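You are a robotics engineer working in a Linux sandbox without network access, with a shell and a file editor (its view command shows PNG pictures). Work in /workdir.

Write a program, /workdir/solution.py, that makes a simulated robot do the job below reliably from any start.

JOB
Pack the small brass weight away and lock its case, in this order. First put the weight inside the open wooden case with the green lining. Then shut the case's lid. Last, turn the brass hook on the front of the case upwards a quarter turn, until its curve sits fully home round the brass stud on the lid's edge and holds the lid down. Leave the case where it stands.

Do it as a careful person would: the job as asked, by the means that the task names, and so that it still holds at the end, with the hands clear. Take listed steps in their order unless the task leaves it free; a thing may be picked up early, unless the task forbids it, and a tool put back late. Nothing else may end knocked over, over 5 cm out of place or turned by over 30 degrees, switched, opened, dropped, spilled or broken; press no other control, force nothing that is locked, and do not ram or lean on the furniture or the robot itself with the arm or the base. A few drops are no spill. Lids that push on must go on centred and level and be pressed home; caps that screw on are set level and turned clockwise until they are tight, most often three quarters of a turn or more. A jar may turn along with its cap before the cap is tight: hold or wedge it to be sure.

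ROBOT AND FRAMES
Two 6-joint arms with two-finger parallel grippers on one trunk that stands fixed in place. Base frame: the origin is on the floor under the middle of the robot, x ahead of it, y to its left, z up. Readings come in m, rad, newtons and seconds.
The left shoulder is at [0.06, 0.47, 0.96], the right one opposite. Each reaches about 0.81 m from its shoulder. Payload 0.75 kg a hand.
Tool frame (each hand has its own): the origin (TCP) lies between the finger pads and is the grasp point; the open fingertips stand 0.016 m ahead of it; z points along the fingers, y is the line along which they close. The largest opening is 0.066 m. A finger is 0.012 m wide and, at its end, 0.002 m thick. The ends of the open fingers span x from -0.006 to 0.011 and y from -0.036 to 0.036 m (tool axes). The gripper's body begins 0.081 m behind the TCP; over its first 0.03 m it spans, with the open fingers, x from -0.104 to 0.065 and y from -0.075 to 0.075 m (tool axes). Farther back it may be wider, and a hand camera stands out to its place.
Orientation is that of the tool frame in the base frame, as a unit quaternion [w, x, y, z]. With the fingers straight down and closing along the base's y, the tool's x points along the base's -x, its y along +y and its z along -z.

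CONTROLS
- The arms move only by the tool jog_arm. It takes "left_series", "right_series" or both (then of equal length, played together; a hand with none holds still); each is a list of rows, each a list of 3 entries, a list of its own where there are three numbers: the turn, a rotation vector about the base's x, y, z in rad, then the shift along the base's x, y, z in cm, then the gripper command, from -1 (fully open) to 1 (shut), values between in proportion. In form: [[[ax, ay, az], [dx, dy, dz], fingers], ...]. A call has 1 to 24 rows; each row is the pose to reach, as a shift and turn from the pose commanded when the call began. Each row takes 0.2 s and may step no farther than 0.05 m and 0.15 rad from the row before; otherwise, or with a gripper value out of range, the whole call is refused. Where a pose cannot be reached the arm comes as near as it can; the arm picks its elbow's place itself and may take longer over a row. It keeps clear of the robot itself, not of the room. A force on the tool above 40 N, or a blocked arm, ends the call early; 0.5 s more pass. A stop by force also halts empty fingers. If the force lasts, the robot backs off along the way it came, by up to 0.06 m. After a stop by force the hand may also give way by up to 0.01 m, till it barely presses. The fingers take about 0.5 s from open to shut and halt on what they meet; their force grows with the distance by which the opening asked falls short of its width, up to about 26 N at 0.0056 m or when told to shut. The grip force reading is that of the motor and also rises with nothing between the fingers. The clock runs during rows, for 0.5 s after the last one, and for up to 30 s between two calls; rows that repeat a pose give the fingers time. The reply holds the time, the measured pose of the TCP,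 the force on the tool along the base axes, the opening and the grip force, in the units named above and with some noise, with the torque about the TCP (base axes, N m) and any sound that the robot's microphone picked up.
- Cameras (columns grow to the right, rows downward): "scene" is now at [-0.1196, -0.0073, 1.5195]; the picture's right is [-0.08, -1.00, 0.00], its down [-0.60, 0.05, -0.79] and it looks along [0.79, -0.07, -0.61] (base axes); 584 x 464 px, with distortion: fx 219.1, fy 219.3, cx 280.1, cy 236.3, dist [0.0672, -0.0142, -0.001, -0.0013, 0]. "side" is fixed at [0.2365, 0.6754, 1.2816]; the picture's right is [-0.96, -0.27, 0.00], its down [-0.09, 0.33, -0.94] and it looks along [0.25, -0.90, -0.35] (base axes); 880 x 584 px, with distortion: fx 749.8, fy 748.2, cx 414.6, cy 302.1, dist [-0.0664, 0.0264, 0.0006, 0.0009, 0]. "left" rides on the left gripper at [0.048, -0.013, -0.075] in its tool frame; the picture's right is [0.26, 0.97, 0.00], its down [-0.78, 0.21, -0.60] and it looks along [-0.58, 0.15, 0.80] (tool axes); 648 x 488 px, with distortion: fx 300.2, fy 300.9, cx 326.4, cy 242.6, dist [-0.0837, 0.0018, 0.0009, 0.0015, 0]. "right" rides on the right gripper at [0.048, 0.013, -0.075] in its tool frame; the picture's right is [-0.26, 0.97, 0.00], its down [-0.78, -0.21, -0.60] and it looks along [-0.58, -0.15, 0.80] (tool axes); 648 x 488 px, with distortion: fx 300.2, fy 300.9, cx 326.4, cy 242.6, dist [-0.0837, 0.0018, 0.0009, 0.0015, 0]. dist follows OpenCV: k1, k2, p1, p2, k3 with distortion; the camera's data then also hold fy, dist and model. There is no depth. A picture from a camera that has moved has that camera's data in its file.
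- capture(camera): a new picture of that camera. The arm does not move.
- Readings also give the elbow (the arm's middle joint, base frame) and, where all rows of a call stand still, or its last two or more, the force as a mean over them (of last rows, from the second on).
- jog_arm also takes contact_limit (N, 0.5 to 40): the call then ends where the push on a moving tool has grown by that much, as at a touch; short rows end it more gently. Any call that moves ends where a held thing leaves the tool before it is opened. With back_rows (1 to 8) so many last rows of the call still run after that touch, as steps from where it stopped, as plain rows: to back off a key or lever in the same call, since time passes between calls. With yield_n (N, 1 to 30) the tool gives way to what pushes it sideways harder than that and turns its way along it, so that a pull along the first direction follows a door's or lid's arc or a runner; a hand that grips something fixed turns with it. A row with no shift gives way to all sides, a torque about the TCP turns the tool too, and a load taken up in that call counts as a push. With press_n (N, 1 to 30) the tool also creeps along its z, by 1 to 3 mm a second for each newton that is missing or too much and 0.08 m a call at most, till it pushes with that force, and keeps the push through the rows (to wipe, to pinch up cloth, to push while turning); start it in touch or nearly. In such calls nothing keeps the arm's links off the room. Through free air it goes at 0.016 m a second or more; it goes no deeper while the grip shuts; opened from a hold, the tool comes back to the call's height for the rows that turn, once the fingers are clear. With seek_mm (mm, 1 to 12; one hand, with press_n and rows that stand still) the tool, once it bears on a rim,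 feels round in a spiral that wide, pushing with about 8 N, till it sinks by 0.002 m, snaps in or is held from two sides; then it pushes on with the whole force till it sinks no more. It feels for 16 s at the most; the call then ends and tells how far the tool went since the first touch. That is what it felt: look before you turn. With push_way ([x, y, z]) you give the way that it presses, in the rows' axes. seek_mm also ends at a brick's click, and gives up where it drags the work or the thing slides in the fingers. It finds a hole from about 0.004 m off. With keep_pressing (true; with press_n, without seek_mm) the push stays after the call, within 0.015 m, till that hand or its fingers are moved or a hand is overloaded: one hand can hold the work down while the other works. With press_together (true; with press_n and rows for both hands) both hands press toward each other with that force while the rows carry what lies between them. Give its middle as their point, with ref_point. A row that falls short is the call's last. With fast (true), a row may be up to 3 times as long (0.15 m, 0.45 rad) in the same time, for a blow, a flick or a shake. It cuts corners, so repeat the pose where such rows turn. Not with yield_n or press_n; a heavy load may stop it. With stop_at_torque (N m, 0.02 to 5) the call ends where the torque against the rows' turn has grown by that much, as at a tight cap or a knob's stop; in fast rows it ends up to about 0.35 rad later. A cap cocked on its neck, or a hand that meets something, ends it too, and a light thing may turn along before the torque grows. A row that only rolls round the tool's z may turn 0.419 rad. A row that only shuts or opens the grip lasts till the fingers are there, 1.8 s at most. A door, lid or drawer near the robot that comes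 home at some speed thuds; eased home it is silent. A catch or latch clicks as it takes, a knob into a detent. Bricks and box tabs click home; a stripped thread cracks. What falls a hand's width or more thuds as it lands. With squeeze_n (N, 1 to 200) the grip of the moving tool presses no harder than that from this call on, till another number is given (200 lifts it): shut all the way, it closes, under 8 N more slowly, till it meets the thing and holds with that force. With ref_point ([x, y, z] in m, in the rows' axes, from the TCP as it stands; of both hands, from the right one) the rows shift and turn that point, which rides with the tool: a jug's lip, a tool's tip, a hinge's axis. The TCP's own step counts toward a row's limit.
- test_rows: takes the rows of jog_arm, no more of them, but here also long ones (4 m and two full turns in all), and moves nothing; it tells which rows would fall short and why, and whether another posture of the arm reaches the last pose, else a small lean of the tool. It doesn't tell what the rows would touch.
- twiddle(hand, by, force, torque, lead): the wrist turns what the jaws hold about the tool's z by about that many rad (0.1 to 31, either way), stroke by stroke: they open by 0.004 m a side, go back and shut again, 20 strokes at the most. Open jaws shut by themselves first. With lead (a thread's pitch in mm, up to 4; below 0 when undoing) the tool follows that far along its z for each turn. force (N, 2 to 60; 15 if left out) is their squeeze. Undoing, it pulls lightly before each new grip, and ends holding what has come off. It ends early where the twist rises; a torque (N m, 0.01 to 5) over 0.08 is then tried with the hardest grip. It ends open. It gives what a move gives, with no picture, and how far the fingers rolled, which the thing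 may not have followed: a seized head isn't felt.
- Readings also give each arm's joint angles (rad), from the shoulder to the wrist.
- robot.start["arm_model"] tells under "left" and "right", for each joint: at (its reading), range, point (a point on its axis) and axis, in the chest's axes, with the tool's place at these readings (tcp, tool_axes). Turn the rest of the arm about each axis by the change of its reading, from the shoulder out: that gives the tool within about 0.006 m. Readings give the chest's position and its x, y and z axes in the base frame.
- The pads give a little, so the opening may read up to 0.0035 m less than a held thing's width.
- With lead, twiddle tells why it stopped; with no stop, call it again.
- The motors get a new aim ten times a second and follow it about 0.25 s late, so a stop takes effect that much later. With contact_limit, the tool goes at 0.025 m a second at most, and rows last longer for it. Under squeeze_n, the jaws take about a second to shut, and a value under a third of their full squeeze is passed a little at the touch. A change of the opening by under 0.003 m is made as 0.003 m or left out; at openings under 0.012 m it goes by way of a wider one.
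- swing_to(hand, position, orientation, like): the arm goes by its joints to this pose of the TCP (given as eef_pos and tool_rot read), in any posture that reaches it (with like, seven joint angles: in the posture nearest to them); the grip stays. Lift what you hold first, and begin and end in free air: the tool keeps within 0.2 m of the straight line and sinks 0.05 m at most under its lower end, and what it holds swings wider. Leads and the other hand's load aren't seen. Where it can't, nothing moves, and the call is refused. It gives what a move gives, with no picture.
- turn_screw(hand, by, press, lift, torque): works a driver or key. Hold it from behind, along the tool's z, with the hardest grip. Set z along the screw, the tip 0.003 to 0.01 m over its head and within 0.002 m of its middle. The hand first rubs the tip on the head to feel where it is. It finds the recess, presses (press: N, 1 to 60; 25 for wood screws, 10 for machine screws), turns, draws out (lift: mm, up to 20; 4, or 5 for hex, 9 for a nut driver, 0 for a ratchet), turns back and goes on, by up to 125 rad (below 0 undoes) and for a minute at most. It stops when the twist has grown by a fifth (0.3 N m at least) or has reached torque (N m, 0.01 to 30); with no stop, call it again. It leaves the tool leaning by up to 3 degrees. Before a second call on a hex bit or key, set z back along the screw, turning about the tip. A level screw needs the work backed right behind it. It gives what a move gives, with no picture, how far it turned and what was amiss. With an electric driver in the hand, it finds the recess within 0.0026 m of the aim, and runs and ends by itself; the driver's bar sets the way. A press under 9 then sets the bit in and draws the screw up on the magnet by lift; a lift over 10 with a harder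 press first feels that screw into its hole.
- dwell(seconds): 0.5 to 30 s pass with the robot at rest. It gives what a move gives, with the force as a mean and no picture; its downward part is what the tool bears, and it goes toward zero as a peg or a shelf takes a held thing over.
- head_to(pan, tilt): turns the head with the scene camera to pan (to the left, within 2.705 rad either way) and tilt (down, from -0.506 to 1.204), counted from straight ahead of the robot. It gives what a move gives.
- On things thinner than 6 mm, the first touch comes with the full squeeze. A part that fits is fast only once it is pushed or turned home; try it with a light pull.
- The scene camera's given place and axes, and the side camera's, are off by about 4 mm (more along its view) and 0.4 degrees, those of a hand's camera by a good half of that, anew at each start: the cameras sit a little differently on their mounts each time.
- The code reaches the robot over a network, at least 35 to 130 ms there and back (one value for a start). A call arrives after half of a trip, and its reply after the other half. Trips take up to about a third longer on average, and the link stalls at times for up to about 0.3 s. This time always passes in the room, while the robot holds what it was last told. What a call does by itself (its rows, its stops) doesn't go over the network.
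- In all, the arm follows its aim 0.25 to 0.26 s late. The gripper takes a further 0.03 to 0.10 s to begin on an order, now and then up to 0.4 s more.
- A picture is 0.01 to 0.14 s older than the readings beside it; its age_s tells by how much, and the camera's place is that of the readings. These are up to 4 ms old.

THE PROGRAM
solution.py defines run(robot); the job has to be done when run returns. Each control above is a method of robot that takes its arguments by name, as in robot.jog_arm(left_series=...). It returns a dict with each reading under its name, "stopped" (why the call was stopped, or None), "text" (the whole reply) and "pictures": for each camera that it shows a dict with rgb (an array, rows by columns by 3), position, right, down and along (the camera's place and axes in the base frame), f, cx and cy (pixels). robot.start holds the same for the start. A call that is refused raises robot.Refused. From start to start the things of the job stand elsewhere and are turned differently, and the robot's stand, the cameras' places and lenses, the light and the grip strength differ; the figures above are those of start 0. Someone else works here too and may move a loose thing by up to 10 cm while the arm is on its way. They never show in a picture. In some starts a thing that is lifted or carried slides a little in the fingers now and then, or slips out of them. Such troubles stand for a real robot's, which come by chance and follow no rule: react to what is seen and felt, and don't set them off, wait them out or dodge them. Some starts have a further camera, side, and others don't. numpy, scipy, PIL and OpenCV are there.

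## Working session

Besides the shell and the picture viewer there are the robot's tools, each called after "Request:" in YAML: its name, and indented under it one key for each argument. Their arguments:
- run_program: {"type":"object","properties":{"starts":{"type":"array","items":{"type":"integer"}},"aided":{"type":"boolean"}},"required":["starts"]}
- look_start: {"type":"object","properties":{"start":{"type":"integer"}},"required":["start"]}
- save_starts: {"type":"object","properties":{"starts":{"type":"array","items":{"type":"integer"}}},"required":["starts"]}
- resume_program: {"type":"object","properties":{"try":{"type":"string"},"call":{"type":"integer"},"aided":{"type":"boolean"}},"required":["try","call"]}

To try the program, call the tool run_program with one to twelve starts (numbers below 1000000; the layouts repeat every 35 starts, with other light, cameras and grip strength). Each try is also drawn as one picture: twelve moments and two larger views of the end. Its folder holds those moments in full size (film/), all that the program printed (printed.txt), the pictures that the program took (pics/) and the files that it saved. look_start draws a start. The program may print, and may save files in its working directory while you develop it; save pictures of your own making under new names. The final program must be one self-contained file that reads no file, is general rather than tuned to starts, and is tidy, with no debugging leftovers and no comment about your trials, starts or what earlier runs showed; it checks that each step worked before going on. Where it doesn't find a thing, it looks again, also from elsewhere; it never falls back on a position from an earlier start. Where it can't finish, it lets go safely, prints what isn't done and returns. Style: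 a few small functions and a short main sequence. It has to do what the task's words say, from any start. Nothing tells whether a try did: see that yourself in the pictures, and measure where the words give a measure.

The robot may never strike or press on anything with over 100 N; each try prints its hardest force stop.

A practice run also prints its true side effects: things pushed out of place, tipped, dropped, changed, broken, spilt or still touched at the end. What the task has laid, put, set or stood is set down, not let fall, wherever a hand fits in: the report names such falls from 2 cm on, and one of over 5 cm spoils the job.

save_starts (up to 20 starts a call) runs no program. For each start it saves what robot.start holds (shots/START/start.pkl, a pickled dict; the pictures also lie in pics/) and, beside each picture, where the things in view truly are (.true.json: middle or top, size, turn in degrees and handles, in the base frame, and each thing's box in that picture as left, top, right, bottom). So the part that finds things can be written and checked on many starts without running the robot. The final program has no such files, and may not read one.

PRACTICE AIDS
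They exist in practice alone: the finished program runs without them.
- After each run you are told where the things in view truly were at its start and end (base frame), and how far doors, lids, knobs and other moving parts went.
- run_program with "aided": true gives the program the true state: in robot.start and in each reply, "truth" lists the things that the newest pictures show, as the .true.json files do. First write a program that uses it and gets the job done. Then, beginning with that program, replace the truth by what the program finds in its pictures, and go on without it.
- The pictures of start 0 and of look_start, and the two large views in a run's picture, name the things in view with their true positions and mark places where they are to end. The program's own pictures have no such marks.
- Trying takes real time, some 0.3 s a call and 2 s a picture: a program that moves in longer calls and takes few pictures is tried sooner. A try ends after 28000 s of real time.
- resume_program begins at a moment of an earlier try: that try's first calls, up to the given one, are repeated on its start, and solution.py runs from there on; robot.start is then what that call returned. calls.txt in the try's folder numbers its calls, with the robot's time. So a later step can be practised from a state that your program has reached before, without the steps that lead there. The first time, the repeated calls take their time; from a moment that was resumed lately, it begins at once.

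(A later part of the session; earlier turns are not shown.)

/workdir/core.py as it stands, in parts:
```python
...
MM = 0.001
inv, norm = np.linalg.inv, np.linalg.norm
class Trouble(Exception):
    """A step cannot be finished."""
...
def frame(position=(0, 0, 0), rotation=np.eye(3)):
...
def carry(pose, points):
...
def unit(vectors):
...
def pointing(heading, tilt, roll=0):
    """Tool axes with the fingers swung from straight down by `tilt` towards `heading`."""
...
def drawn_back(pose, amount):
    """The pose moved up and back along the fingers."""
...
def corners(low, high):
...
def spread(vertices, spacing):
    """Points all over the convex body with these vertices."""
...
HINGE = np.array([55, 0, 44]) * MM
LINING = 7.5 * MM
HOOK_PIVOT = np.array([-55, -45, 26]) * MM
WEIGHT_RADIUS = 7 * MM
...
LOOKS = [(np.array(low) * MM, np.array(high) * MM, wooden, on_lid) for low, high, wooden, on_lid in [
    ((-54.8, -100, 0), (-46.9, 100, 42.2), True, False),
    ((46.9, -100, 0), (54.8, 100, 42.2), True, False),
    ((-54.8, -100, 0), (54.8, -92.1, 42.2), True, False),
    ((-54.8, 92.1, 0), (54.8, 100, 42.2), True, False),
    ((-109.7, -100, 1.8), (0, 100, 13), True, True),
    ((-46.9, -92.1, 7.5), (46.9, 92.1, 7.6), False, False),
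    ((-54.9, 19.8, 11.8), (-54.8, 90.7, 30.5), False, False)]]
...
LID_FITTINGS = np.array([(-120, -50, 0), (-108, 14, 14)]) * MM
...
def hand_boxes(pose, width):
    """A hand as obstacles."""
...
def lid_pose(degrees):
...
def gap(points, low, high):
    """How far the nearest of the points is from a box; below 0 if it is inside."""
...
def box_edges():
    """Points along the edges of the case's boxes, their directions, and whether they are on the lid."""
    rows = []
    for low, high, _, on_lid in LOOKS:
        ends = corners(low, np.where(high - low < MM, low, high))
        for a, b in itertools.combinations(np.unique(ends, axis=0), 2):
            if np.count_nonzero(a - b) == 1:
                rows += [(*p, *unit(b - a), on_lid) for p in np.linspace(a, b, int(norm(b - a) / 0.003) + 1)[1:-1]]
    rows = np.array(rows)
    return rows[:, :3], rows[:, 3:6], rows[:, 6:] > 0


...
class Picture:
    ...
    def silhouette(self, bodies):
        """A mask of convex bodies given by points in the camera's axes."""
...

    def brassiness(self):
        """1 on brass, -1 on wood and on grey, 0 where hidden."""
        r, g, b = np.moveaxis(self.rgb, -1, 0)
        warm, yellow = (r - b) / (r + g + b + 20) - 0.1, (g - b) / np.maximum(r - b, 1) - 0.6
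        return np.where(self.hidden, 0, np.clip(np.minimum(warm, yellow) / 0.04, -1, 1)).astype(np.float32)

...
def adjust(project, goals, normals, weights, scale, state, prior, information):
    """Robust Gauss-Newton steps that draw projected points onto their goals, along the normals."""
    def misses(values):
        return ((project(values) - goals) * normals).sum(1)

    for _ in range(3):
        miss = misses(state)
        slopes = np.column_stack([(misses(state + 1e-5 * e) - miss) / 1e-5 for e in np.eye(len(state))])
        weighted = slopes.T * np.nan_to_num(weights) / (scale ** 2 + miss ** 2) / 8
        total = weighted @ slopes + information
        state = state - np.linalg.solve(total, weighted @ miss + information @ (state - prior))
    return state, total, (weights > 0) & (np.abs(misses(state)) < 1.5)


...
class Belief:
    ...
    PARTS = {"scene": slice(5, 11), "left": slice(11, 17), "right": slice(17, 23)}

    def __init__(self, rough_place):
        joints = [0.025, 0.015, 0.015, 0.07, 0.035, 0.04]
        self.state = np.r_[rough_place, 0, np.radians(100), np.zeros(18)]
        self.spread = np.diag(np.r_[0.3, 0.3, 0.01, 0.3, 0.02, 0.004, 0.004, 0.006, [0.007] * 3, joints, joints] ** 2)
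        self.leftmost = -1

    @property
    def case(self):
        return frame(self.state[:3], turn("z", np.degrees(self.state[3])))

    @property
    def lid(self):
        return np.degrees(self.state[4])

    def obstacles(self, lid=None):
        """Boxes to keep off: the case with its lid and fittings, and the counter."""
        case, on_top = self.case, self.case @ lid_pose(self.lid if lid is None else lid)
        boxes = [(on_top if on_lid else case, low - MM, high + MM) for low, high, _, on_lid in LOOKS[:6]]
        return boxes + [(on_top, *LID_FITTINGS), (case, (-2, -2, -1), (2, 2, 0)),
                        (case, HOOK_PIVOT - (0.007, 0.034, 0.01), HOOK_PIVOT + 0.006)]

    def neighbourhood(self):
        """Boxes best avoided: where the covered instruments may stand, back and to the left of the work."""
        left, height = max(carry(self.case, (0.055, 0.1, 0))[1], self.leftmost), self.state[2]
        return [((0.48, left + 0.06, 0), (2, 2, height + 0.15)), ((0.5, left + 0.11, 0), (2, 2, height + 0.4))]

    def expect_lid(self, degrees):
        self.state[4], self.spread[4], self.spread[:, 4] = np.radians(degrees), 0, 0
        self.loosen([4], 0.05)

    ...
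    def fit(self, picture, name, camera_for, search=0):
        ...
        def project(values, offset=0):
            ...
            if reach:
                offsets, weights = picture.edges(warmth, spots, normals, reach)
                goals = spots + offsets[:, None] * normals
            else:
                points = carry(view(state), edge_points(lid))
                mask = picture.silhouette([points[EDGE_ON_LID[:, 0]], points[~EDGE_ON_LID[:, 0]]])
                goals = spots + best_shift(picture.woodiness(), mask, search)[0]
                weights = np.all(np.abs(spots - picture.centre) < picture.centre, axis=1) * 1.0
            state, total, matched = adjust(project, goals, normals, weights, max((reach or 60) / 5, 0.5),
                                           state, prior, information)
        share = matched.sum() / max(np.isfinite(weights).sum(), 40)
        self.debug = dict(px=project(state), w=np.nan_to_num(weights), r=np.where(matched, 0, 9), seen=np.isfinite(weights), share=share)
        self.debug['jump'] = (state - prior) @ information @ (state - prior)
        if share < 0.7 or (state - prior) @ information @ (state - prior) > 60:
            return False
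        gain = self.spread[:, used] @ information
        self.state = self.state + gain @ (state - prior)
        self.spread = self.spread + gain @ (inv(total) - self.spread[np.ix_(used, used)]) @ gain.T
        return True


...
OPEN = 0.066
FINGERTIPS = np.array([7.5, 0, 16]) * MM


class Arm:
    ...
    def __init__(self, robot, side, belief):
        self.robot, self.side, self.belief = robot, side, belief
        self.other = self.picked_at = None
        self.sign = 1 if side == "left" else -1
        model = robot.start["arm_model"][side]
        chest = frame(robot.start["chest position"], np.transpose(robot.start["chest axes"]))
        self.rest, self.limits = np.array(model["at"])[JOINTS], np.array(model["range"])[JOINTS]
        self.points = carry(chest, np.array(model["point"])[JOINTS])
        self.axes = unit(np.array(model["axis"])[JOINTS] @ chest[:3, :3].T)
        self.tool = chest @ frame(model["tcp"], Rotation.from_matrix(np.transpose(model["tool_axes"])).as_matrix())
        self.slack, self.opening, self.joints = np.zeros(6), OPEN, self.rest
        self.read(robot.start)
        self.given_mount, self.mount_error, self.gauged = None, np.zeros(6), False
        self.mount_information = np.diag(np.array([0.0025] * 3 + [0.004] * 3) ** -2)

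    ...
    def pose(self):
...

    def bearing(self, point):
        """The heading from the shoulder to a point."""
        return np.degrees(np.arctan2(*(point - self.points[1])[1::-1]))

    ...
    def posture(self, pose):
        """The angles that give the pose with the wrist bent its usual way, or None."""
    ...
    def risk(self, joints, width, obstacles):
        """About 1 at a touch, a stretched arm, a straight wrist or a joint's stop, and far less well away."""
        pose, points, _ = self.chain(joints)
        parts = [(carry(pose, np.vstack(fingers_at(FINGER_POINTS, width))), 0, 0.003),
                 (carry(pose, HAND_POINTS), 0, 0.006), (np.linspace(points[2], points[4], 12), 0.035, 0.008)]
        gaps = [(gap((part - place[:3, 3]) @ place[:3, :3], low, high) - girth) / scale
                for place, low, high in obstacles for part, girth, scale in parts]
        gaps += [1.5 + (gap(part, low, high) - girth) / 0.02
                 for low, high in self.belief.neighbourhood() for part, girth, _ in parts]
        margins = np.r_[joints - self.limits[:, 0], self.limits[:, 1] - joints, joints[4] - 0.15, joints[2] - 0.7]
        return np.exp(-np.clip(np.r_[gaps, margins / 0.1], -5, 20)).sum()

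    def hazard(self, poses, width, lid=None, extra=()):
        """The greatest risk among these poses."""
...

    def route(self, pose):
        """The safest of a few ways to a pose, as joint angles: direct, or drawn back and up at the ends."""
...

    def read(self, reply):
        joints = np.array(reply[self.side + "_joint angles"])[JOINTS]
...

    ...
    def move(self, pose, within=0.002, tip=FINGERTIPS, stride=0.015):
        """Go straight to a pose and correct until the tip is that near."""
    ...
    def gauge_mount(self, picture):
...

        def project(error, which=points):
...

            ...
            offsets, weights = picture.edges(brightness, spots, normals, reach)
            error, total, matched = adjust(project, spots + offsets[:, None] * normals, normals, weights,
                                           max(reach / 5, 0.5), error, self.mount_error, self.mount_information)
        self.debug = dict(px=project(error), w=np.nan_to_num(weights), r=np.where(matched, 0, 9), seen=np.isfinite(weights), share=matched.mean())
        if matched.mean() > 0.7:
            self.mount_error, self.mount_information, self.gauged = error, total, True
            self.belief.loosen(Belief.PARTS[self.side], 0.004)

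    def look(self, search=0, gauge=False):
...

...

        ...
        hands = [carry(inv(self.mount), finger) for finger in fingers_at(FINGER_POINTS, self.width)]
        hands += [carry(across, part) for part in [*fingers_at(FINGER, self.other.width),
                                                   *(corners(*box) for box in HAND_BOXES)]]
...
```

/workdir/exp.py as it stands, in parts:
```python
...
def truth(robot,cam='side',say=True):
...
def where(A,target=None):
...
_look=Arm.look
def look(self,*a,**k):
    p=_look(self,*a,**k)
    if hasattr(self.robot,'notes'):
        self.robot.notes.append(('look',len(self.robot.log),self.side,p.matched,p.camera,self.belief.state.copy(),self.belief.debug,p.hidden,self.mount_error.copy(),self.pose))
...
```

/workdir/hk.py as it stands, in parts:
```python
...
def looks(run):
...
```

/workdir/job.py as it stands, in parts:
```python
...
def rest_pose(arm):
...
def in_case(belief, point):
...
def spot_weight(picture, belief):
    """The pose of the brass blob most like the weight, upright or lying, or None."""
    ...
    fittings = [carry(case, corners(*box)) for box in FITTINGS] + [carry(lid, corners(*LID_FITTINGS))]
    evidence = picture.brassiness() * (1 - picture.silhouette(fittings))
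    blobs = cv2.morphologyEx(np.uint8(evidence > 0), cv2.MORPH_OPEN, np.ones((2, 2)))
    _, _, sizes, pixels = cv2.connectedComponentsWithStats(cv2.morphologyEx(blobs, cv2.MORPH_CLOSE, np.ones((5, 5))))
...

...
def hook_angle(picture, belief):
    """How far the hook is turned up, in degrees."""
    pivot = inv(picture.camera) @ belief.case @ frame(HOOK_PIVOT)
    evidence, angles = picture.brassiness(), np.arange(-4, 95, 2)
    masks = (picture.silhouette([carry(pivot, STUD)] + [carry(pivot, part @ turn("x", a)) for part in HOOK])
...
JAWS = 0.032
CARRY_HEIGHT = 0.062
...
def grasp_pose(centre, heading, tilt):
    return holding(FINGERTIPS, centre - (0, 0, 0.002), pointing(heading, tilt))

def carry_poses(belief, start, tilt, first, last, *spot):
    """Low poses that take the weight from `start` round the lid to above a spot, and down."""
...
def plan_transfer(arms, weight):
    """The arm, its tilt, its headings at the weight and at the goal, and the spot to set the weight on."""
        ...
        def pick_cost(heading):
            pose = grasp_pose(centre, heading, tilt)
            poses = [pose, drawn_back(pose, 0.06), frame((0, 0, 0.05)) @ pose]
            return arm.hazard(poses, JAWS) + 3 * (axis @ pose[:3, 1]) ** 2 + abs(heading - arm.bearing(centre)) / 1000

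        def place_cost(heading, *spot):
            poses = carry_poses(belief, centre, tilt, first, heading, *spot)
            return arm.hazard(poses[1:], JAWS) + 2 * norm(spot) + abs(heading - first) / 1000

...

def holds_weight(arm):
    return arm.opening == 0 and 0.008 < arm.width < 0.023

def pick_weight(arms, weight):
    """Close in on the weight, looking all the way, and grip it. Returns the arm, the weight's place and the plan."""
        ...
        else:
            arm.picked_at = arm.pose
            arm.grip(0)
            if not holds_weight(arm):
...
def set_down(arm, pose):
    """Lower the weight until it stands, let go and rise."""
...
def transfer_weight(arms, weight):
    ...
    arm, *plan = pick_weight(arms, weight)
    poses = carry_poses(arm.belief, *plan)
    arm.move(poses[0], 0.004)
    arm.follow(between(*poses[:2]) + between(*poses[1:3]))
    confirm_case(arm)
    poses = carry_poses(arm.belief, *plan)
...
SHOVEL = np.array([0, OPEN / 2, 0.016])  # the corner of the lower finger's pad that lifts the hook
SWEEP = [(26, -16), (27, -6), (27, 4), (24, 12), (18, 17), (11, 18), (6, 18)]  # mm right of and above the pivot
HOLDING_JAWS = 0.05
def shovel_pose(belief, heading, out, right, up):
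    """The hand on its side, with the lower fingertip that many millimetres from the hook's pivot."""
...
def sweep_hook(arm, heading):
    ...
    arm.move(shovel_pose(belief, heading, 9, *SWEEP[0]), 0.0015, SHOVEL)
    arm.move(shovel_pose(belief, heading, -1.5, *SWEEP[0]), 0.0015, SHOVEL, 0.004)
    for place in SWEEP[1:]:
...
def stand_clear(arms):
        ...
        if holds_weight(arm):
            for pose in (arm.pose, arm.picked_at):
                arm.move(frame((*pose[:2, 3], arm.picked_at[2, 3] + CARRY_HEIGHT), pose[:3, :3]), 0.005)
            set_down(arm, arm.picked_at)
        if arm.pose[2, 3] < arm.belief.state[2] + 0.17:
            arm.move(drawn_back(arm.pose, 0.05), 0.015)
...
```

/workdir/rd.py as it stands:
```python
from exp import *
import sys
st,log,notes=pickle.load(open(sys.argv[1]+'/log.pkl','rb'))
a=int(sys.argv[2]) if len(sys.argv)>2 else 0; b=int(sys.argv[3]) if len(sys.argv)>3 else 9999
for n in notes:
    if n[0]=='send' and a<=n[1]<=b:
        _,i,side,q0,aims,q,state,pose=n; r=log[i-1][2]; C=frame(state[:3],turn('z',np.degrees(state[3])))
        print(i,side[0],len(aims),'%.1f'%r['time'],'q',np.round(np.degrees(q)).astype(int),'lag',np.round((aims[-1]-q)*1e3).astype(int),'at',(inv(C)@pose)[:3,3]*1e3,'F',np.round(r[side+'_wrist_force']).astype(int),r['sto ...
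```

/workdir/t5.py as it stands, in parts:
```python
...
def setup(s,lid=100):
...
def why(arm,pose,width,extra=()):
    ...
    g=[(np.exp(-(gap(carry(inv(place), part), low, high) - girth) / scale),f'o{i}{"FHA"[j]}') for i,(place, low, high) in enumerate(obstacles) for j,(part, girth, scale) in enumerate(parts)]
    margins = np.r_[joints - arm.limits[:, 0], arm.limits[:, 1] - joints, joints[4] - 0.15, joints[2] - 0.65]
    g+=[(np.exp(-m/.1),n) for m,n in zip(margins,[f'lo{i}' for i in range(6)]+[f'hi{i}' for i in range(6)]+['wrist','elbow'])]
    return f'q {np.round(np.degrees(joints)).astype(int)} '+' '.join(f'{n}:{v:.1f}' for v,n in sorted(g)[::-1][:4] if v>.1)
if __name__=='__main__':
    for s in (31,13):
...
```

```bash
cd /workdir && python3 - <<'EOF'
s=open('core.py').read()
def rep(a,b,n=1):
    global s
    assert s.count(a)>=1,a
    s=s.replace(a,b)
def between(a,b): return s[s.index(a):s.index(b)]
rep("((-46.9, -92.1, 7.5), (46.9, 92.1, 7.6), False, False)","((-46.9, -92.1, 7.5), (46.9, 92.1, 7.501), False, False)")
rep(between('    def obstacles(self, lid=None):','    def expect_lid'),'''    def obstacles(self, lid=None):
        """Boxes to keep off: the counter and the case. The raised lid gets more room, as it would tip the case."""
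        lid = self.lid if lid is None else lid
        case, on_top, room = self.case, self.case @ lid_pose(lid), (8 if lid > 30 else 1) * MM
        boxes = [(on_top, low - room, high + room) if on_lid else (case, low - MM, high + MM)
                 for low, high, _, on_lid in LOOKS[:6]]
        return boxes + [(on_top, *LID_FITTINGS), (case, (-2, -2, -1), (2, 2, 0)),
                        (case, HOOK_PIVOT - (0.007, 0.034, 0.01), HOOK_PIVOT + 0.006)]

    def neighbourhood(self):
        """Boxes best avoided: where an instrument and its loose cover may stand, back and to the left of the work."""
        left, height = max(carry(self.case, (0.055, 0.1, 0))[1], self.leftmost), self.state[2]
        return [((0.49, left + 0.06, 0), (2, 2, height + 0.15)), ((0.52, left + 0.12, 0), (2, 2, height + 0.4))]

''')
rep('''        gaps += [1.5 + (gap(part, low, high) - girth) / 0.02
                 for low, high in self.belief.neighbourhood() for part, girth, _ in parts]
''','''        gaps += [1.5 + (min(gap(part, low, high) - girth for part, girth, _ in parts)) / scale
                 for (low, high), scale in zip(self.belief.neighbourhood(), (0.025, 0.012))]
''')
rep(between('    def route(self, pose):','    def read(self, reply):'),'''    def detours(self, pose):
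        """The pose, and the same raised and drawn in towards the shoulder by various amounts."""
        inwards = unit((self.points[1] - pose[:3, 3]) * (1, 1, 0))
        return [frame(inwards * back + (0, 0, up)) @ pose
                for back, up in ((0, 0), (0.02, 0.05), (0.05, 0.13), (0.15, 0.04), (0.15, 0.14))]

    def route(self, pose):
        """The safest of several ways to a pose, as joint angles."""
        leave, arrive = ([self.posture(stop) for stop in self.detours(end)] for end in (self.pose, pose))
        routes = []
        for stops in itertools.product([self.joints + self.errors], leave, arrive, arrive[:1]):
            if all(stop is not None for stop in stops):
                routes.append(np.vstack([np.linspace(a, b, int(np.abs((b - a) * (2, 2, 2, 1, 1, 1)).max() / 0.09 + 1.99))
                                         for a, b in zip(stops, stops[1:])]))
        if not routes:
            raise Trouble("a pose is out of reach")
        obstacles = [(place, np.subtract(low, 0.008), np.add(high, 0.008))
                     for place, low, high in self.belief.obstacles() + hand_boxes(self.other.pose, self.other.width)]
        return min(routes, key=lambda route: sum(self.risk(joints, self.width, obstacles) + 0.003
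                                                 for joints in np.unique(route.round(3), axis=0)))

''')
rep("self.other = self.picked_at = None","self.other, self.way_back = None, []")
rep('''    def brassiness(self):
        """1 on brass, -1 on wood and on grey, 0 where hidden."""''','''    def brassiness(self, least_yellow=0.6):
        """1 on brass, -1 on wood and on grey, 0 where hidden."""''')
rep("(g - b) / np.maximum(r - b, 1) - 0.6","(g - b) / np.maximum(r - b, 1) - least_yellow")
rep("    return state, total, (weights > 0) & (np.abs(misses(state)) < 1.5)","    return state, total, np.where(weights > 0, np.abs(misses(state)), np.inf)")
rep('''            error, total, matched = adjust(project, spots + offsets[:, None] * normals, normals, weights,
                                           max(reach / 5, 0.5), error, self.mount_error, self.mount_information)
''','''            error, total, misses = adjust(project, spots + offsets[:, None] * normals, normals, weights,
                                          max(reach / 5, 0.5), error, self.mount_error, self.mount_information)
''')
rep(between("        self.debug = dict(px=project(error)","            self.mount_error, self.mount_information, self.gauged = error"),"        if np.mean(misses < 1.5) > 0.7:\n")
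rep('''            state, total, matched = adjust(project, goals, normals, weights, max((reach or 60) / 5, 0.5),
                                           state, prior, information)
        share = matched.sum() / max(np.isfinite(weights).sum(), 40)
''','''            state, total, misses = adjust(project, goals, normals, weights, max((reach or 60) / 5, 0.5),
                                          state, prior, information)
        matched = misses < np.maximum(1.5, 0.6 * MM / norm(inwards, axis=1))
        share = matched.sum() / max(np.isfinite(weights).sum(), 40)
''')
rep("if share < 0.7 or","if share < (0.7 if search else 0.6) or")
rep('''    rows = np.array(rows)
    return rows[:, :3], rows[:, 3:6], rows[:, 6:] > 0
''','''    rows = np.array(rows)
    return rows[:, :3], rows[:, 3:6], rows[:, 6:] > 0
''')
rep('''        hands += [carry(across, part) for part''','''        hands += [carry(inv(self.mount), WEIGHT_IN_HAND)] * self.holds_weight
        hands += [carry(across, part) for part''')
rep('''    def bearing(self, point):''','''    @property
    def holds_weight(self):
        return bool(self.opening == 0 and 0.007 < self.width < 0.023)

    def bearing(self, point):''')
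rep("FINGERTIPS = np.array([7.5, 0, 16]) * MM\n","FINGERTIPS = np.array([7.5, 0, 16]) * MM\nWEIGHT_IN_HAND = corners((-4, -7, 0), (14, 7, 22)) * MM\n")
open('core.py','w').write(s)

s=open('job.py').read()
rep(between('def holds_weight','def pick_weight'),'')
s=s.replace('holds_weight(arm)','arm.holds_weight')
rep('''    evidence = picture.brassiness() * (1 - picture.silhouette(fittings))
''','''    floor, mouth = (picture.silhouette([carry(case, corners((-0.045, -0.09, z), (0.045, 0.09, z)))])
                    for z in (LINING, HINGE[2]))
    evidence = picture.brassiness(0.6 - 0.2 * floor * mouth) * (1 - picture.silhouette(fittings))
''')
rep("centre - (0, 0, 0.002)","centre - (0, 0, 0.003)")
rep('''            poses = [pose, drawn_back(pose, 0.06), frame((0, 0, 0.05)) @ pose]
''','''            raised = frame((0, 0, CARRY_HEIGHT - WEIGHT_RADIUS)) @ pose
            poses = [pose, drawn_back(pose, 0.03), drawn_back(pose, 0.07), raised]
            if carry(inv(belief.case), centre)[0] > 0:
                poses += between(raised, frame(belief.case[:3, 0] * -0.15) @ raised, 0.04)
''')
rep("return arm.hazard(poses[1:], JAWS) + 2 * norm(spot)","return arm.hazard(between(*poses[1:3], 0.06) + poses[3:], JAWS) + 2 * norm(spot)")
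rep("            arm.picked_at = arm.pose\n","")
rep('''    poses = carry_poses(arm.belief, *plan)
    arm.move(poses[0], 0.004)
''','''    poses = carry_poses(arm.belief, *plan)
    arm.way_back = [poses[1], poses[0], arm.pose]
    arm.move(poses[0], 0.004)
''')
rep('''            for pose in (arm.pose, arm.picked_at):
                arm.move(frame((*pose[:2, 3], arm.picked_at[2, 3] + CARRY_HEIGHT), pose[:3, :3]), 0.005)
            set_down(arm, arm.picked_at)
''','''            for pose in [arm.pose] + arm.way_back[:2]:
                arm.move(frame((*pose[:2, 3], arm.way_back[0][2, 3]), pose[:3, :3]), 0.005)
            set_down(arm, arm.way_back[2])
''')
rep("(11, 18), (6, 18)]","(11, 18), (6, 18), (6, 18)]")
s=s.replace("shovel_pose(belief, heading, -1.5,","shovel_pose(belief, heading, -0.5,")
rep("np.arange(-4, 95, 2)","np.arange(-4, 96)")
open('job.py','w').write(s)
s=open('exp.py').read()
rep('''    p=_look(self,*a,**k)
''','''    before=(self.belief.state.copy(),self.belief.spread.copy(),a,k)
    p=_look(self,*a,**k)
    self.belief.debug['before']=before; self.belief.debug['joints']=p.joints; self.belief.debug['mount']=self.mount
''')
open('exp.py','w').write(s)
s=open('t5.py').read()
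rep("joints[2] - 0.65]","joints[2] - 0.7]\n    g+=[(np.exp(-1.5-(gap(part,lo,hi)-girth)/sc),f'n{i}{\"FHA\"[j]}') for i,((lo,hi),sc) in enumerate(zip(arm.belief.neighbourhood(),(.025,.012))) for j,(part,girth,_) in enumerate(parts)]")
open('t5.py','w').write(s)
EOF
cat > t7.py <<'EOF'
from t5 import *
import hk
def one(s):
    B,arms,w=setup(s); w=w+[0,0,.007]; o=io.StringIO()
    with contextlib.redirect_stdout(o):
        try: a,*p=plan_transfer(arms,frame(w))
        except Trouble as e: return f'{s} {e}'
        ps=carry_poses(B,w,*p); g=grasp_pose(w,p[1],p[0]); print(a.side,np.round(np.array(p)*(1,1,1,1e3,1e3)))
        print('  pick',why(a,g,JAWS),'| up',why(a,ps[0],JAWS))
        print('  carry',max((why(a,q,JAWS) for q in between(*ps[:2],.02)+between(*ps[1:3],.02)),key=lambda t:float((t.split(':')+['0'])[1].split()[0])),'| place',why(a,ps[3],JAWS))
        for x in arms: x.joints=x.posture(rest_pose(x))
        a.joints=a.posture(B.case@frame((-.1,.05*a.sign,.09),pointing(-15*a.sign,40))); a.width=JAWS; t=time.time()
        r=a.route(drawn_back(g,.07)); ob=[(p,np.subtract(l,.008),np.add(h,.008)) for p,l,h in B.obstacles()]; print('  route',len(r),round(max(a.risk(q,JAWS,ob) for q in r),2),round(max(a.risk(q,JAWS,B.obstacles()) for q in r),2),round(time.time()-t,1))
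    return f'{s} '+o.getvalue().replace('\n',' ',1).rstrip()
if __name__=='__main__':
    for l in Pool().map(one,[int(a) for a in sys.argv[1:]],1): print(l)
EOF
export OMP_NUM_THREADS=1 OPENBLAS_NUM_THREADS=1; time python3 t7.py 0 1 12 15 19 23 30 2
python3 - <<'EOF'
from hk import *
import glob
for run in sorted(glob.glob('runs/01[34]_*')):
    o=[]
    for i,p,B in looks(run):
        if B.lid<5 and p.matched and (inv(B.case)@p.tool)[2,3]<.08: o.append(int(job.hook_angle(p,B)))
        t=p.truth.get('20 gram weight')
        if B.lid>50 and t and job.in_case(B,t['centre']) and t['centre'][2]<.875:
            w=job.spot_weight(p,B); o.append(('w',i,B.scores[-1:],None if w is None else int(1e3*norm(w[:2,3]-t['centre'][:2]))))
    print(run[5:],*o)
EOF
```

```text
0 cost 1.44 left [32.  4.  0.  9. 31.]
  pick q [ 48  27  95 -37  43  76] o7F:0.4 | up q [ 48  22  92 -33  50  69] 
  carry q [ 47  28  81 -30  53  64] n0H:0.1 | place q [ 45  47  57 -27  55  56] o5F:0.6
  route 6 0.03 0.03 1.3
1 cost 2.54 left [32. -9.  0.  9.  3.]
  pick q [ 27  32  86 -18  32  30] n0H:0.6 o7F:0.4 o4H:0.4 o3F:0.3 | up q [ 27  28  82 -15  40  26] n0H:0.6 n0F:0.2
  carry q [ 27  25  86 -16  39  28] n0H:0.6 n0F:0.2 | place q [ 43  44  63 -27  52  56] o5F:0.6
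  route 20 0.36 0.36 1.5
12 cost 1.91 left [ 32. -15.  -8.   4.  25.]
  pick q [ 47  27  95 -30  34  54] o7F:0.4 | up q [ 47  22  92 -25  41  47] 
  carry q [ 56  47  48 -26  65  55] elbow:0.2 | place q [ 56  49  54 -28  58  58] o5F:0.6 o0F:0.5
  route 14 0.05 0.05 1.5
15 cost 2.68 left [ 32. -19. -28.  10.  36.]
  pick q [ 53  31  87 -29  37  53] o7F:0.4 | up q [ 53  27  84 -25  45  47] 
  carry q [39 50 42 -7 57 14] elbow:0.7 | place q [39 52 48 -8 49 15] o5F:0.6 o3F:0.5 o0F:0.5 elbow:0.3
  route 11 0.02 0.02 1.4
19 cost 3.08 left [ 22. -78. -14.  -9.   3.]
  pick q [ 21  47  56  20  66 -63] n0H:0.9 n1A:0.4 o7F:0.4 o4H:0.2 | up q [ 21  44  50  19  74 -60] n0H:0.6 n1A:0.4 elbow:0.2 n0F:0.2
  carry q [ 22  35  66  20  67 -62] n0H:0.9 n1A:0.3 n0F:0.2 n1H:0.1 | place q [ 49  29  87 -17  48  45] o5F:0.5 o4H:0.1 o0F:0.1
  route 51 1.85 1.83 2.4
23 cost 3.55 left [ 22. -72. -35.   2.  -2.]
  pick q [ 21  46  57  19  64 -58] n0H:0.9 o7F:0.4 n1A:0.3 n0F:0.2 | up q [ 21  44  51  18  72 -55] n0H:0.6 n1A:0.3 n0F:0.2 o4H:0.2
  carry q [ 40  24  85   8  50 -20] o4H:1.5 | place q [47 38 71 -6 50 15] o5F:0.5 o4H:0.5 o0F:0.4 o6H:0.2
  route 46 1.6 1.55 2.6
30 cost 1.85 left [32. -6. -9.  6. 16.]
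  pick q [ 51  15 115 -43  34  78] o7F:0.4 | up q [ 51   9 111 -35  42  68] 
  carry q [ 60  46  49 -27  66  58] elbow:0.2 | place q [ 60  48  54 -29  59  62] o5F:0.6 o0F:0.5
  route 20 0.01 0.01 1.8
2 cost 1.78 left [32. -8. -2. 14. 25.]
  pick q [ 48  20 108 -38  33  68] o7F:0.4 | up q [ 48  14 104 -31  41  59] 
  carry q [ 52  49  45 -26  67  56] elbow:0.4 | place q [ 52  50  50 -28  60  60] o5F:0.6 elbow:0.2 o4H:0.2 o0F:0.1
  route 14 0.01 0.01 1.6
013_start0 ('w', 43, [0.96], 2) ('w', 48, [0.76], 3) ('w', 51, [], None) -1 -1 -1 91 90
013_start31 ('w', 40, [0.95], 2) ('w', 45, [], None) ('w', 51, [], None) -2 -2 -3 90 90
014_start1 ('w', 45, [0.96], 3) ('w', 50, [], None) ('w', 53, [], None) 1 -1 -2 91 92
014_start10 ('w', 41, [0.97], 1) ('w', 44, [0.37], 5) ('w', 48, [], None) -3 -2 -1 90 90
014_start15
014_start19 ('w', 69, [0.92], 4) ('w', 73, [], None) ('w', 77, [], None) -2 -2 -2 91 92
014_start23 ('w', 88, [0.98], 7) ('w', 92, [], None) ('w', 95, [0.87], 9) -4 -2 -1 92 92
014_start3 ('w', 99, [0.95], 2) ('w', 102, [0.44], 1) ('w', 106, [], None) -4 -1 0 90 91
real	1m32.683s
user	3m3.277s
sys	0m0.093s
```

Request:
run_program:
  starts: [15,19,23,13,27,30]
  aided: true

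```text
start 15: the program ran to its end; ended at 280 s after 123 calls; force stops 0; side effects: none; picture: runs/015_start15/film.png
truly, at the start (base frame, m): 20 gram weight middle [0.448, 0.062, 0.86], turned 130.0 degrees; weight case middle [0.596, 0.024, 0.872], turned -76.0 degrees; weight case lid middle [0.666, 0.042, 0.947], turned to 100.0 degrees (shut 0.0, open 100.0); weight case hook middle [0.554, -0.047, 0.873], turned to 90.0 degrees (shut 0.0, open 90.0); travelling microscope screw drum middle [0.554, 0.368, 1.12], turned to 0.0 degrees (shut 0.0, open 3600.0)
truly, at the end (base frame, m): 20 gram weight middle [0.599, 0.061, 0.868], turned 124.0 degrees; weight case middle [0.597, 0.025, 0.872], turned -75.0 degrees; weight case lid middle [0.597, 0.025, 0.902], turned to -0.0 degrees (shut 0.0, open 100.0); weight case hook middle [0.552, -0.036, 0.889], turned to 0.0 degrees (shut 0.0, open 90.0); travelling microscope screw drum middle [0.554, 0.368, 1.12], turned to 0.0 degrees (shut 0.0, open 3600.0)
truly, parts that move: weight case lid turns from 0 (shut) to 100 (open) degrees: 100 at the start, -0 to 100 on the way, -0 at the end; weight case hook turns from 0 (shut) to 90 (open) degrees: 90 at the start, -0 to 90 on the way, 0 at the end; travelling microscope screw drum turns from 0 (shut) to 3600 (open) degrees: 0 at the start, 0 to 0 on the way, 0 at the end; microscope bench third top drawer slides from 0 (shut) to 370 (open) mm: 0 at the start, 0 to 0 on the way, 0 at the end; microscope bench third upper drawer slides from 0 (shut) to 370 (open) mm: 0 at the start, 0 to 0 on the way, 0 at the end; travelling microscope carriage slides from 0 (shut) to 50 (open) mm: 0 at the start, 0 to 0 on the way, 0 at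 the end
Done.

start 19: the program ran to its end; ended at 305 s after 121 calls; force stops 0; side effects: none; picture: runs/015_start19/film.png
truly, at the start (base frame, m): 20 gram weight middle [0.59, 0.199, 0.86], turned -14.0 degrees; weight case middle [0.446, 0.092, 0.872], turned -104.0 degrees; weight case lid middle [0.516, 0.074, 0.947], turned to 100.0 degrees (shut 0.0, open 100.0); weight case hook middle [0.375, 0.05, 0.873], turned to 90.0 degrees (shut 0.0, open 90.0); travelling microscope screw drum middle [0.554, 0.368, 1.12], turned to 0.0 degrees (shut 0.0, open 3600.0)
truly, at the end (base frame, m): 20 gram weight middle [0.441, 0.099, 0.868], turned 48.0 degrees; weight case middle [0.447, 0.093, 0.872], turned -105.0 degrees; weight case lid middle [0.447, 0.093, 0.902], turned to -0.0 degrees (shut 0.0, open 100.0); weight case hook middle [0.378, 0.061, 0.889], turned to 0.0 degrees (shut 0.0, open 90.0); travelling microscope screw drum middle [0.554, 0.368, 1.12], turned to 0.0 degrees (shut 0.0, open 3600.0)
truly, parts that move: weight case lid turns from 0 (shut) to 100 (open) degrees: 100 at the start, -0 to 100 on the way, -0 at the end; weight case hook turns from 0 (shut) to 90 (open) degrees: 90 at the start, -0 to 90 on the way, 0 at the end; travelling microscope screw drum turns from 0 (shut) to 3600 (open) degrees: 0 at the start, 0 to 0 on the way, 0 at the end; microscope bench third top drawer slides from 0 (shut) to 370 (open) mm: 0 at the start, 0 to 0 on the way, 0 at the end; microscope bench third upper drawer slides from 0 (shut) to 370 (open) mm: 0 at the start, 0 to 0 on the way, 0 at the end; travelling microscope carriage slides from 0 (shut) to 50 (open) mm: 0 at the start, 0 to 0 on the way,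 0 at the end
Done.

start 23: the program ran to its end; ended at 276 s after 120 calls; force stops 0; side effects: none; picture: runs/015_start23/film.png
truly, at the start (base frame, m): 20 gram weight middle [0.595, 0.202, 0.86], turned -62.0 degrees; weight case middle [0.467, 0.051, 0.872], turned -78.0 degrees; weight case lid middle [0.538, 0.066, 0.947], turned to 100.0 degrees (shut 0.0, open 100.0); weight case hook middle [0.422, -0.019, 0.873], turned to 90.0 degrees (shut 0.0, open 90.0); travelling microscope screw drum middle [0.554, 0.418, 1.12], turned to 0.0 degrees (shut 0.0, open 3600.0)
truly, at the end (base frame, m): 20 gram weight middle [0.469, 0.065, 0.868], turned -20.0 degrees; weight case middle [0.47, 0.053, 0.872], turned -78.0 degrees; weight case lid middle [0.47, 0.053, 0.902], turned to -0.0 degrees (shut 0.0, open 100.0); weight case hook middle [0.422, -0.007, 0.889], turned to 0.0 degrees (shut 0.0, open 90.0); travelling microscope screw drum middle [0.554, 0.418, 1.12], turned to 0.0 degrees (shut 0.0, open 3600.0)
truly, parts that move: weight case lid turns from 0 (shut) to 100 (open) degrees: 100 at the start, -0 to 100 on the way, -0 at the end; weight case hook turns from 0 (shut) to 90 (open) degrees: 90 at the start, -0 to 90 on the way, 0 at the end; travelling microscope screw drum turns from 0 (shut) to 3600 (open) degrees: 0 at the start, 0 to 0 on the way, 0 at the end; travelling microscope zero button slides from 0 (shut) to 3 (open) mm: -0 at the start, -0 to -0 on the way, -0 at the end; travelling microscope carriage slides from 0 (shut) to 50 (open) mm: 0 at the start, 0 to 0 on the way, 0 at the end; microscope bench third top drawer slides from 0 (shut) to 370 (open) mm: 0 at the start, 0 to 0 on the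 way, 0 at the end; microscope bench third upper drawer slides from 0 (shut) to 370 (open) mm: 0 at the start, 0 to 0 on the way, 0 at the end
Done.

start 13: the program ran to its end; ended at 307 s after 123 calls; force stops 0; side effects: none; picture: runs/015_start13/film.png
truly, at the start (base frame, m): 20 gram weight middle [0.429, 0.248, 0.86], turned 175.0 degrees; weight case middle [0.547, 0.146, 0.872], turned -97.0 degrees; weight case lid middle [0.619, 0.138, 0.947], turned to 100.0 degrees (shut 0.0, open 100.0); weight case hook middle [0.482, 0.095, 0.873], turned to 90.0 degrees (shut 0.0, open 90.0); travelling microscope screw drum middle [0.554, 0.418, 1.12], turned to 0.0 degrees (shut 0.0, open 3600.0)
truly, at the end (base frame, m): 20 gram weight middle [0.559, 0.15, 0.868], turned 163.0 degrees; weight case middle [0.549, 0.148, 0.872], turned -97.0 degrees; weight case lid middle [0.549, 0.148, 0.902], turned to -0.0 degrees (shut 0.0, open 100.0); weight case hook middle [0.485, 0.108, 0.889], turned to 0.0 degrees (shut 0.0, open 90.0); travelling microscope screw drum middle [0.554, 0.418, 1.12], turned to 0.0 degrees (shut 0.0, open 3600.0)
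truly, parts that move: weight case lid turns from 0 (shut) to 100 (open) degrees: 100 at the start, -0 to 100 on the way, -0 at the end; weight case hook turns from 0 (shut) to 90 (open) degrees: 90 at the start, -0 to 90 on the way, 0 at the end; travelling microscope screw drum turns from 0 (shut) to 3600 (open) degrees: 0 at the start, 0 to 0 on the way, 0 at the end; microscope bench third top drawer slides from 0 (shut) to 370 (open) mm: 0 at the start, 0 to 0 on the way, 0 at the end; microscope bench third upper drawer slides from 0 (shut) to 370 (open) mm: 0 at the start, 0 to 0 on the way, 0 at the end; travelling microscope carriage slides from 0 (shut) to 50 (open) mm: 0 at the start, 0 to 0 on the way, 0 at the end
Done.

start 27: the program ran to its end; ended at 276 s after 121 calls; force stops 0; side effects: none; picture: runs/015_start27/film.png
truly, at the start (base frame, m): 20 gram weight middle [0.386, 0.036, 0.86], turned 149.0 degrees; weight case middle [0.602, -0.1, 0.872], turned -96.0 degrees; weight case lid middle [0.674, -0.107, 0.947], turned to 100.0 degrees (shut 0.0, open 100.0); weight case hook middle [0.538, -0.152, 0.873], turned to 90.0 degrees (shut 0.0, open 90.0); travelling microscope screw drum middle [0.554, 0.168, 1.12], turned to 0.0 degrees (shut 0.0, open 3600.0)
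truly, at the end (base frame, m): 20 gram weight middle [0.61, -0.135, 0.868], turned 99.0 degrees; weight case middle [0.605, -0.097, 0.872], turned -95.0 degrees; weight case lid middle [0.605, -0.097, 0.902], turned to -0.0 degrees (shut 0.0, open 100.0); weight case hook middle [0.542, -0.14, 0.889], turned to 0.0 degrees (shut 0.0, open 90.0); travelling microscope screw drum middle [0.554, 0.168, 1.12], turned to 0.0 degrees (shut 0.0, open 3600.0)
truly, parts that move: weight case lid turns from 0 (shut) to 100 (open) degrees: 100 at the start, -0 to 100 on the way, -0 at the end; weight case hook turns from 0 (shut) to 90 (open) degrees: 90 at the start, -0 to 90 on the way, 0 at the end; travelling microscope screw drum turns from 0 (shut) to 3600 (open) degrees: 0 at the start, 0 to 0 on the way, 0 at the end; microscope bench third top drawer slides from 0 (shut) to 370 (open) mm: 0 at the start, 0 to 0 on the way, 0 at the end; microscope bench third upper drawer slides from 0 (shut) to 370 (open) mm: 0 at the start, 0 to 0 on the way, 0 at the end; travelling microscope carriage slides from 0 (shut) to 50 (open) mm: 0 at the start, 0 to 0 on the way, 0 at the end
Done.

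start 30: the program ran to its end; ended at 358 s after 145 calls; force stops 0; side effects: none; picture: runs/015_start30/film.png
truly, at the start (base frame, m): 20 gram weight middle [0.396, 0.174, 0.86], turned 178.0 degrees; weight case middle [0.44, -0.047, 0.872], turned -77.0 degrees; weight case lid middle [0.511, -0.031, 0.947], turned to 100.0 degrees (shut 0.0, open 100.0); weight case hook middle [0.396, -0.117, 0.873], turned to 90.0 degrees (shut 0.0, open 90.0); travelling microscope screw drum middle [0.554, 0.368, 1.12], turned to 0.0 degrees (shut 0.0, open 3600.0)
truly, at the end (base frame, m): 20 gram weight middle [0.453, -0.038, 0.868], turned 121.0 degrees; weight case middle [0.441, -0.043, 0.872], turned -78.0 degrees; weight case lid middle [0.44, -0.043, 0.902], turned to -0.0 degrees (shut 0.0, open 100.0); weight case hook middle [0.393, -0.103, 0.889], turned to 0.0 degrees (shut 0.0, open 90.0); travelling microscope screw drum middle [0.554, 0.368, 1.12], turned to 0.0 degrees (shut 0.0, open 3600.0)
truly, parts that move: weight case lid turns from 0 (shut) to 100 (open) degrees: 100 at the start, -0 to 100 on the way, -0 at the end; weight case hook turns from 0 (shut) to 90 (open) degrees: 90 at the start, -0 to 90 on the way, 0 at the end; travelling microscope screw drum turns from 0 (shut) to 3600 (open) degrees: 0 at the start, 0 to 0 on the way, 0 at the end; microscope bench third top drawer slides from 0 (shut) to 370 (open) mm: 0 at the start, 0 to 0 on the way, 0 at the end; microscope bench third upper drawer slides from 0 (shut) to 370 (open) mm: 0 at the start, 0 to 0 on the way, 0 at the end
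pack_weight: the weight is gone from its place
shut_lid: the right arm stopped short: out of reach
Done.
```

```bash
cd /workdir
python3 - <<'EOF'
from exp import *
st,log,notes=pickle.load(open('runs/015_start30/log.pkl','rb'))
for i,(n,k,r) in enumerate(log,1):
    if 'out of reach' in r['text']: print(i,[l for l in r['text'].split('\n') if 'reach' in l]); c=i
import subprocess; print(subprocess.run(['python3','rd.py','runs/015_start30',str(c-4),str(c+8)],capture_output=True,text=True).stdout)
n=[n for n in notes if n[0]=='send' and n[1]==c][0]; print(np.round(np.degrees(n[4])).astype(int)[::2])
EOF
grep -n "^lid\|^cost" runs/015_start30/dbg.txt; ls runs/015_start19/pics | grep png | head -16 | tr '\n' ' '; python3 m.py v/a.png 3 600 runs/015_start19/film/0[2-4]*.png $(ls runs/015_start19/pics/*left.png | sed -n 5,7p)
```

```text
86 ['right hand out of reach, approached as far as the arm can: row 18 (row 18: joint 6 at its end (1 is at the shoulder); short by 0.009 m and 0.07 rad)']
83 r 4 245.1 q [  20   26   91   80   46 -111] lag [ 4 -1 -2  1 -9  0] at [  82.  -108.2  139. ] F [-14  -6   0] 
84 r 4 246.5 q [  23   29   89   81   45 -109] lag [  2   7 -14  -8   3   4] at [ 81.7 -83.  128.6] F [-17  -8   1] 
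85 r 2 247.5 q [  23   29   87   80   47 -109] lag [-4 -1  1 -1  6  0] at [ 84.1 -82.9 138.8] F [-15  -6   0] 
86 r 20 251.7 q [  30   10  116   83   29 -176] lag [  40  -36   85  190  -76 -304] at [-20.7 -87.2 112.2] F [14  6 -5] 
87 r 5 253.3 q [  27    2  116   71   33 -164] lag [ -5   3  11  24  -1 -24] at [ -36.9 -107.9  162.5] F [12  8 -4] 
88 l 3 254.5 q [ 41 -20 102  -1  98  19] lag [ 9 -2 -3 -8 -6 12] at [-103.   387.1  256.4] F [1 0 0] 
89 r 23 262.3 q [ 37 -11 107  28  68 -60] lag [-17   4  21  42  -7 -41] at [-171.  -104.5  219.1] F [ 1  1 -9] 
90 r 18 266.5 q [ 44 -19  99  -2  97  19] lag [-27 -23  43  26 -40   6] at [-231.7 -202.5  266.4] F [ 2  0 -8] 
91 r 3 267.7 q [ 44 -19  99  -2  97  19] lag [ -3 -18   8   3  -6   1] at [-231.7 -202.5  266.9] F [ 4  0 -6] 
93 r 3 272.6 q [ 44 -19  99  -3  97  19] lag [ -5 -15  10   5  -5  -1] at [-233.  -201.1  268.4] F [ 4  3 -4] 
94 r 14 277.5 q [ 62  -3 113 -20  47  41] lag [ -4  12   2  11  -4 -13] at [-160.9  -59.9  127. ] F [2 1 7] 

[[  23   25   90   79   45 -112]
 [  24   23   93   78   43 -119]
 [  24   20   96   77   42 -125]
 [  25   17  100   76   40 -133]
 [  26   15  103   77   38 -140]
 [  26   13  107   77   36 -149]
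 [  27   11  111   79   34 -158]
 [  29    9  114   82   30 -168]
 [  30    8  117   87   27 -180]
 [  32    8  120   93   25 -193]]
1:cost 1.84
6:cost 1.32
11:cost 0.77
12:lid right [ 0.4  0.8 -0.4] [ 0.5  0.7 -0.5]
14:cost 2.27
000_left.png 000_right.png 000_scene.png 000_side.png 008_scene.png 011_right.png 013_right.png 016_right.png 022_left.png 025_left.png 028_left.png 036_left.png 040_left.png 051_left.png 059_left.png 066_right.png 
```

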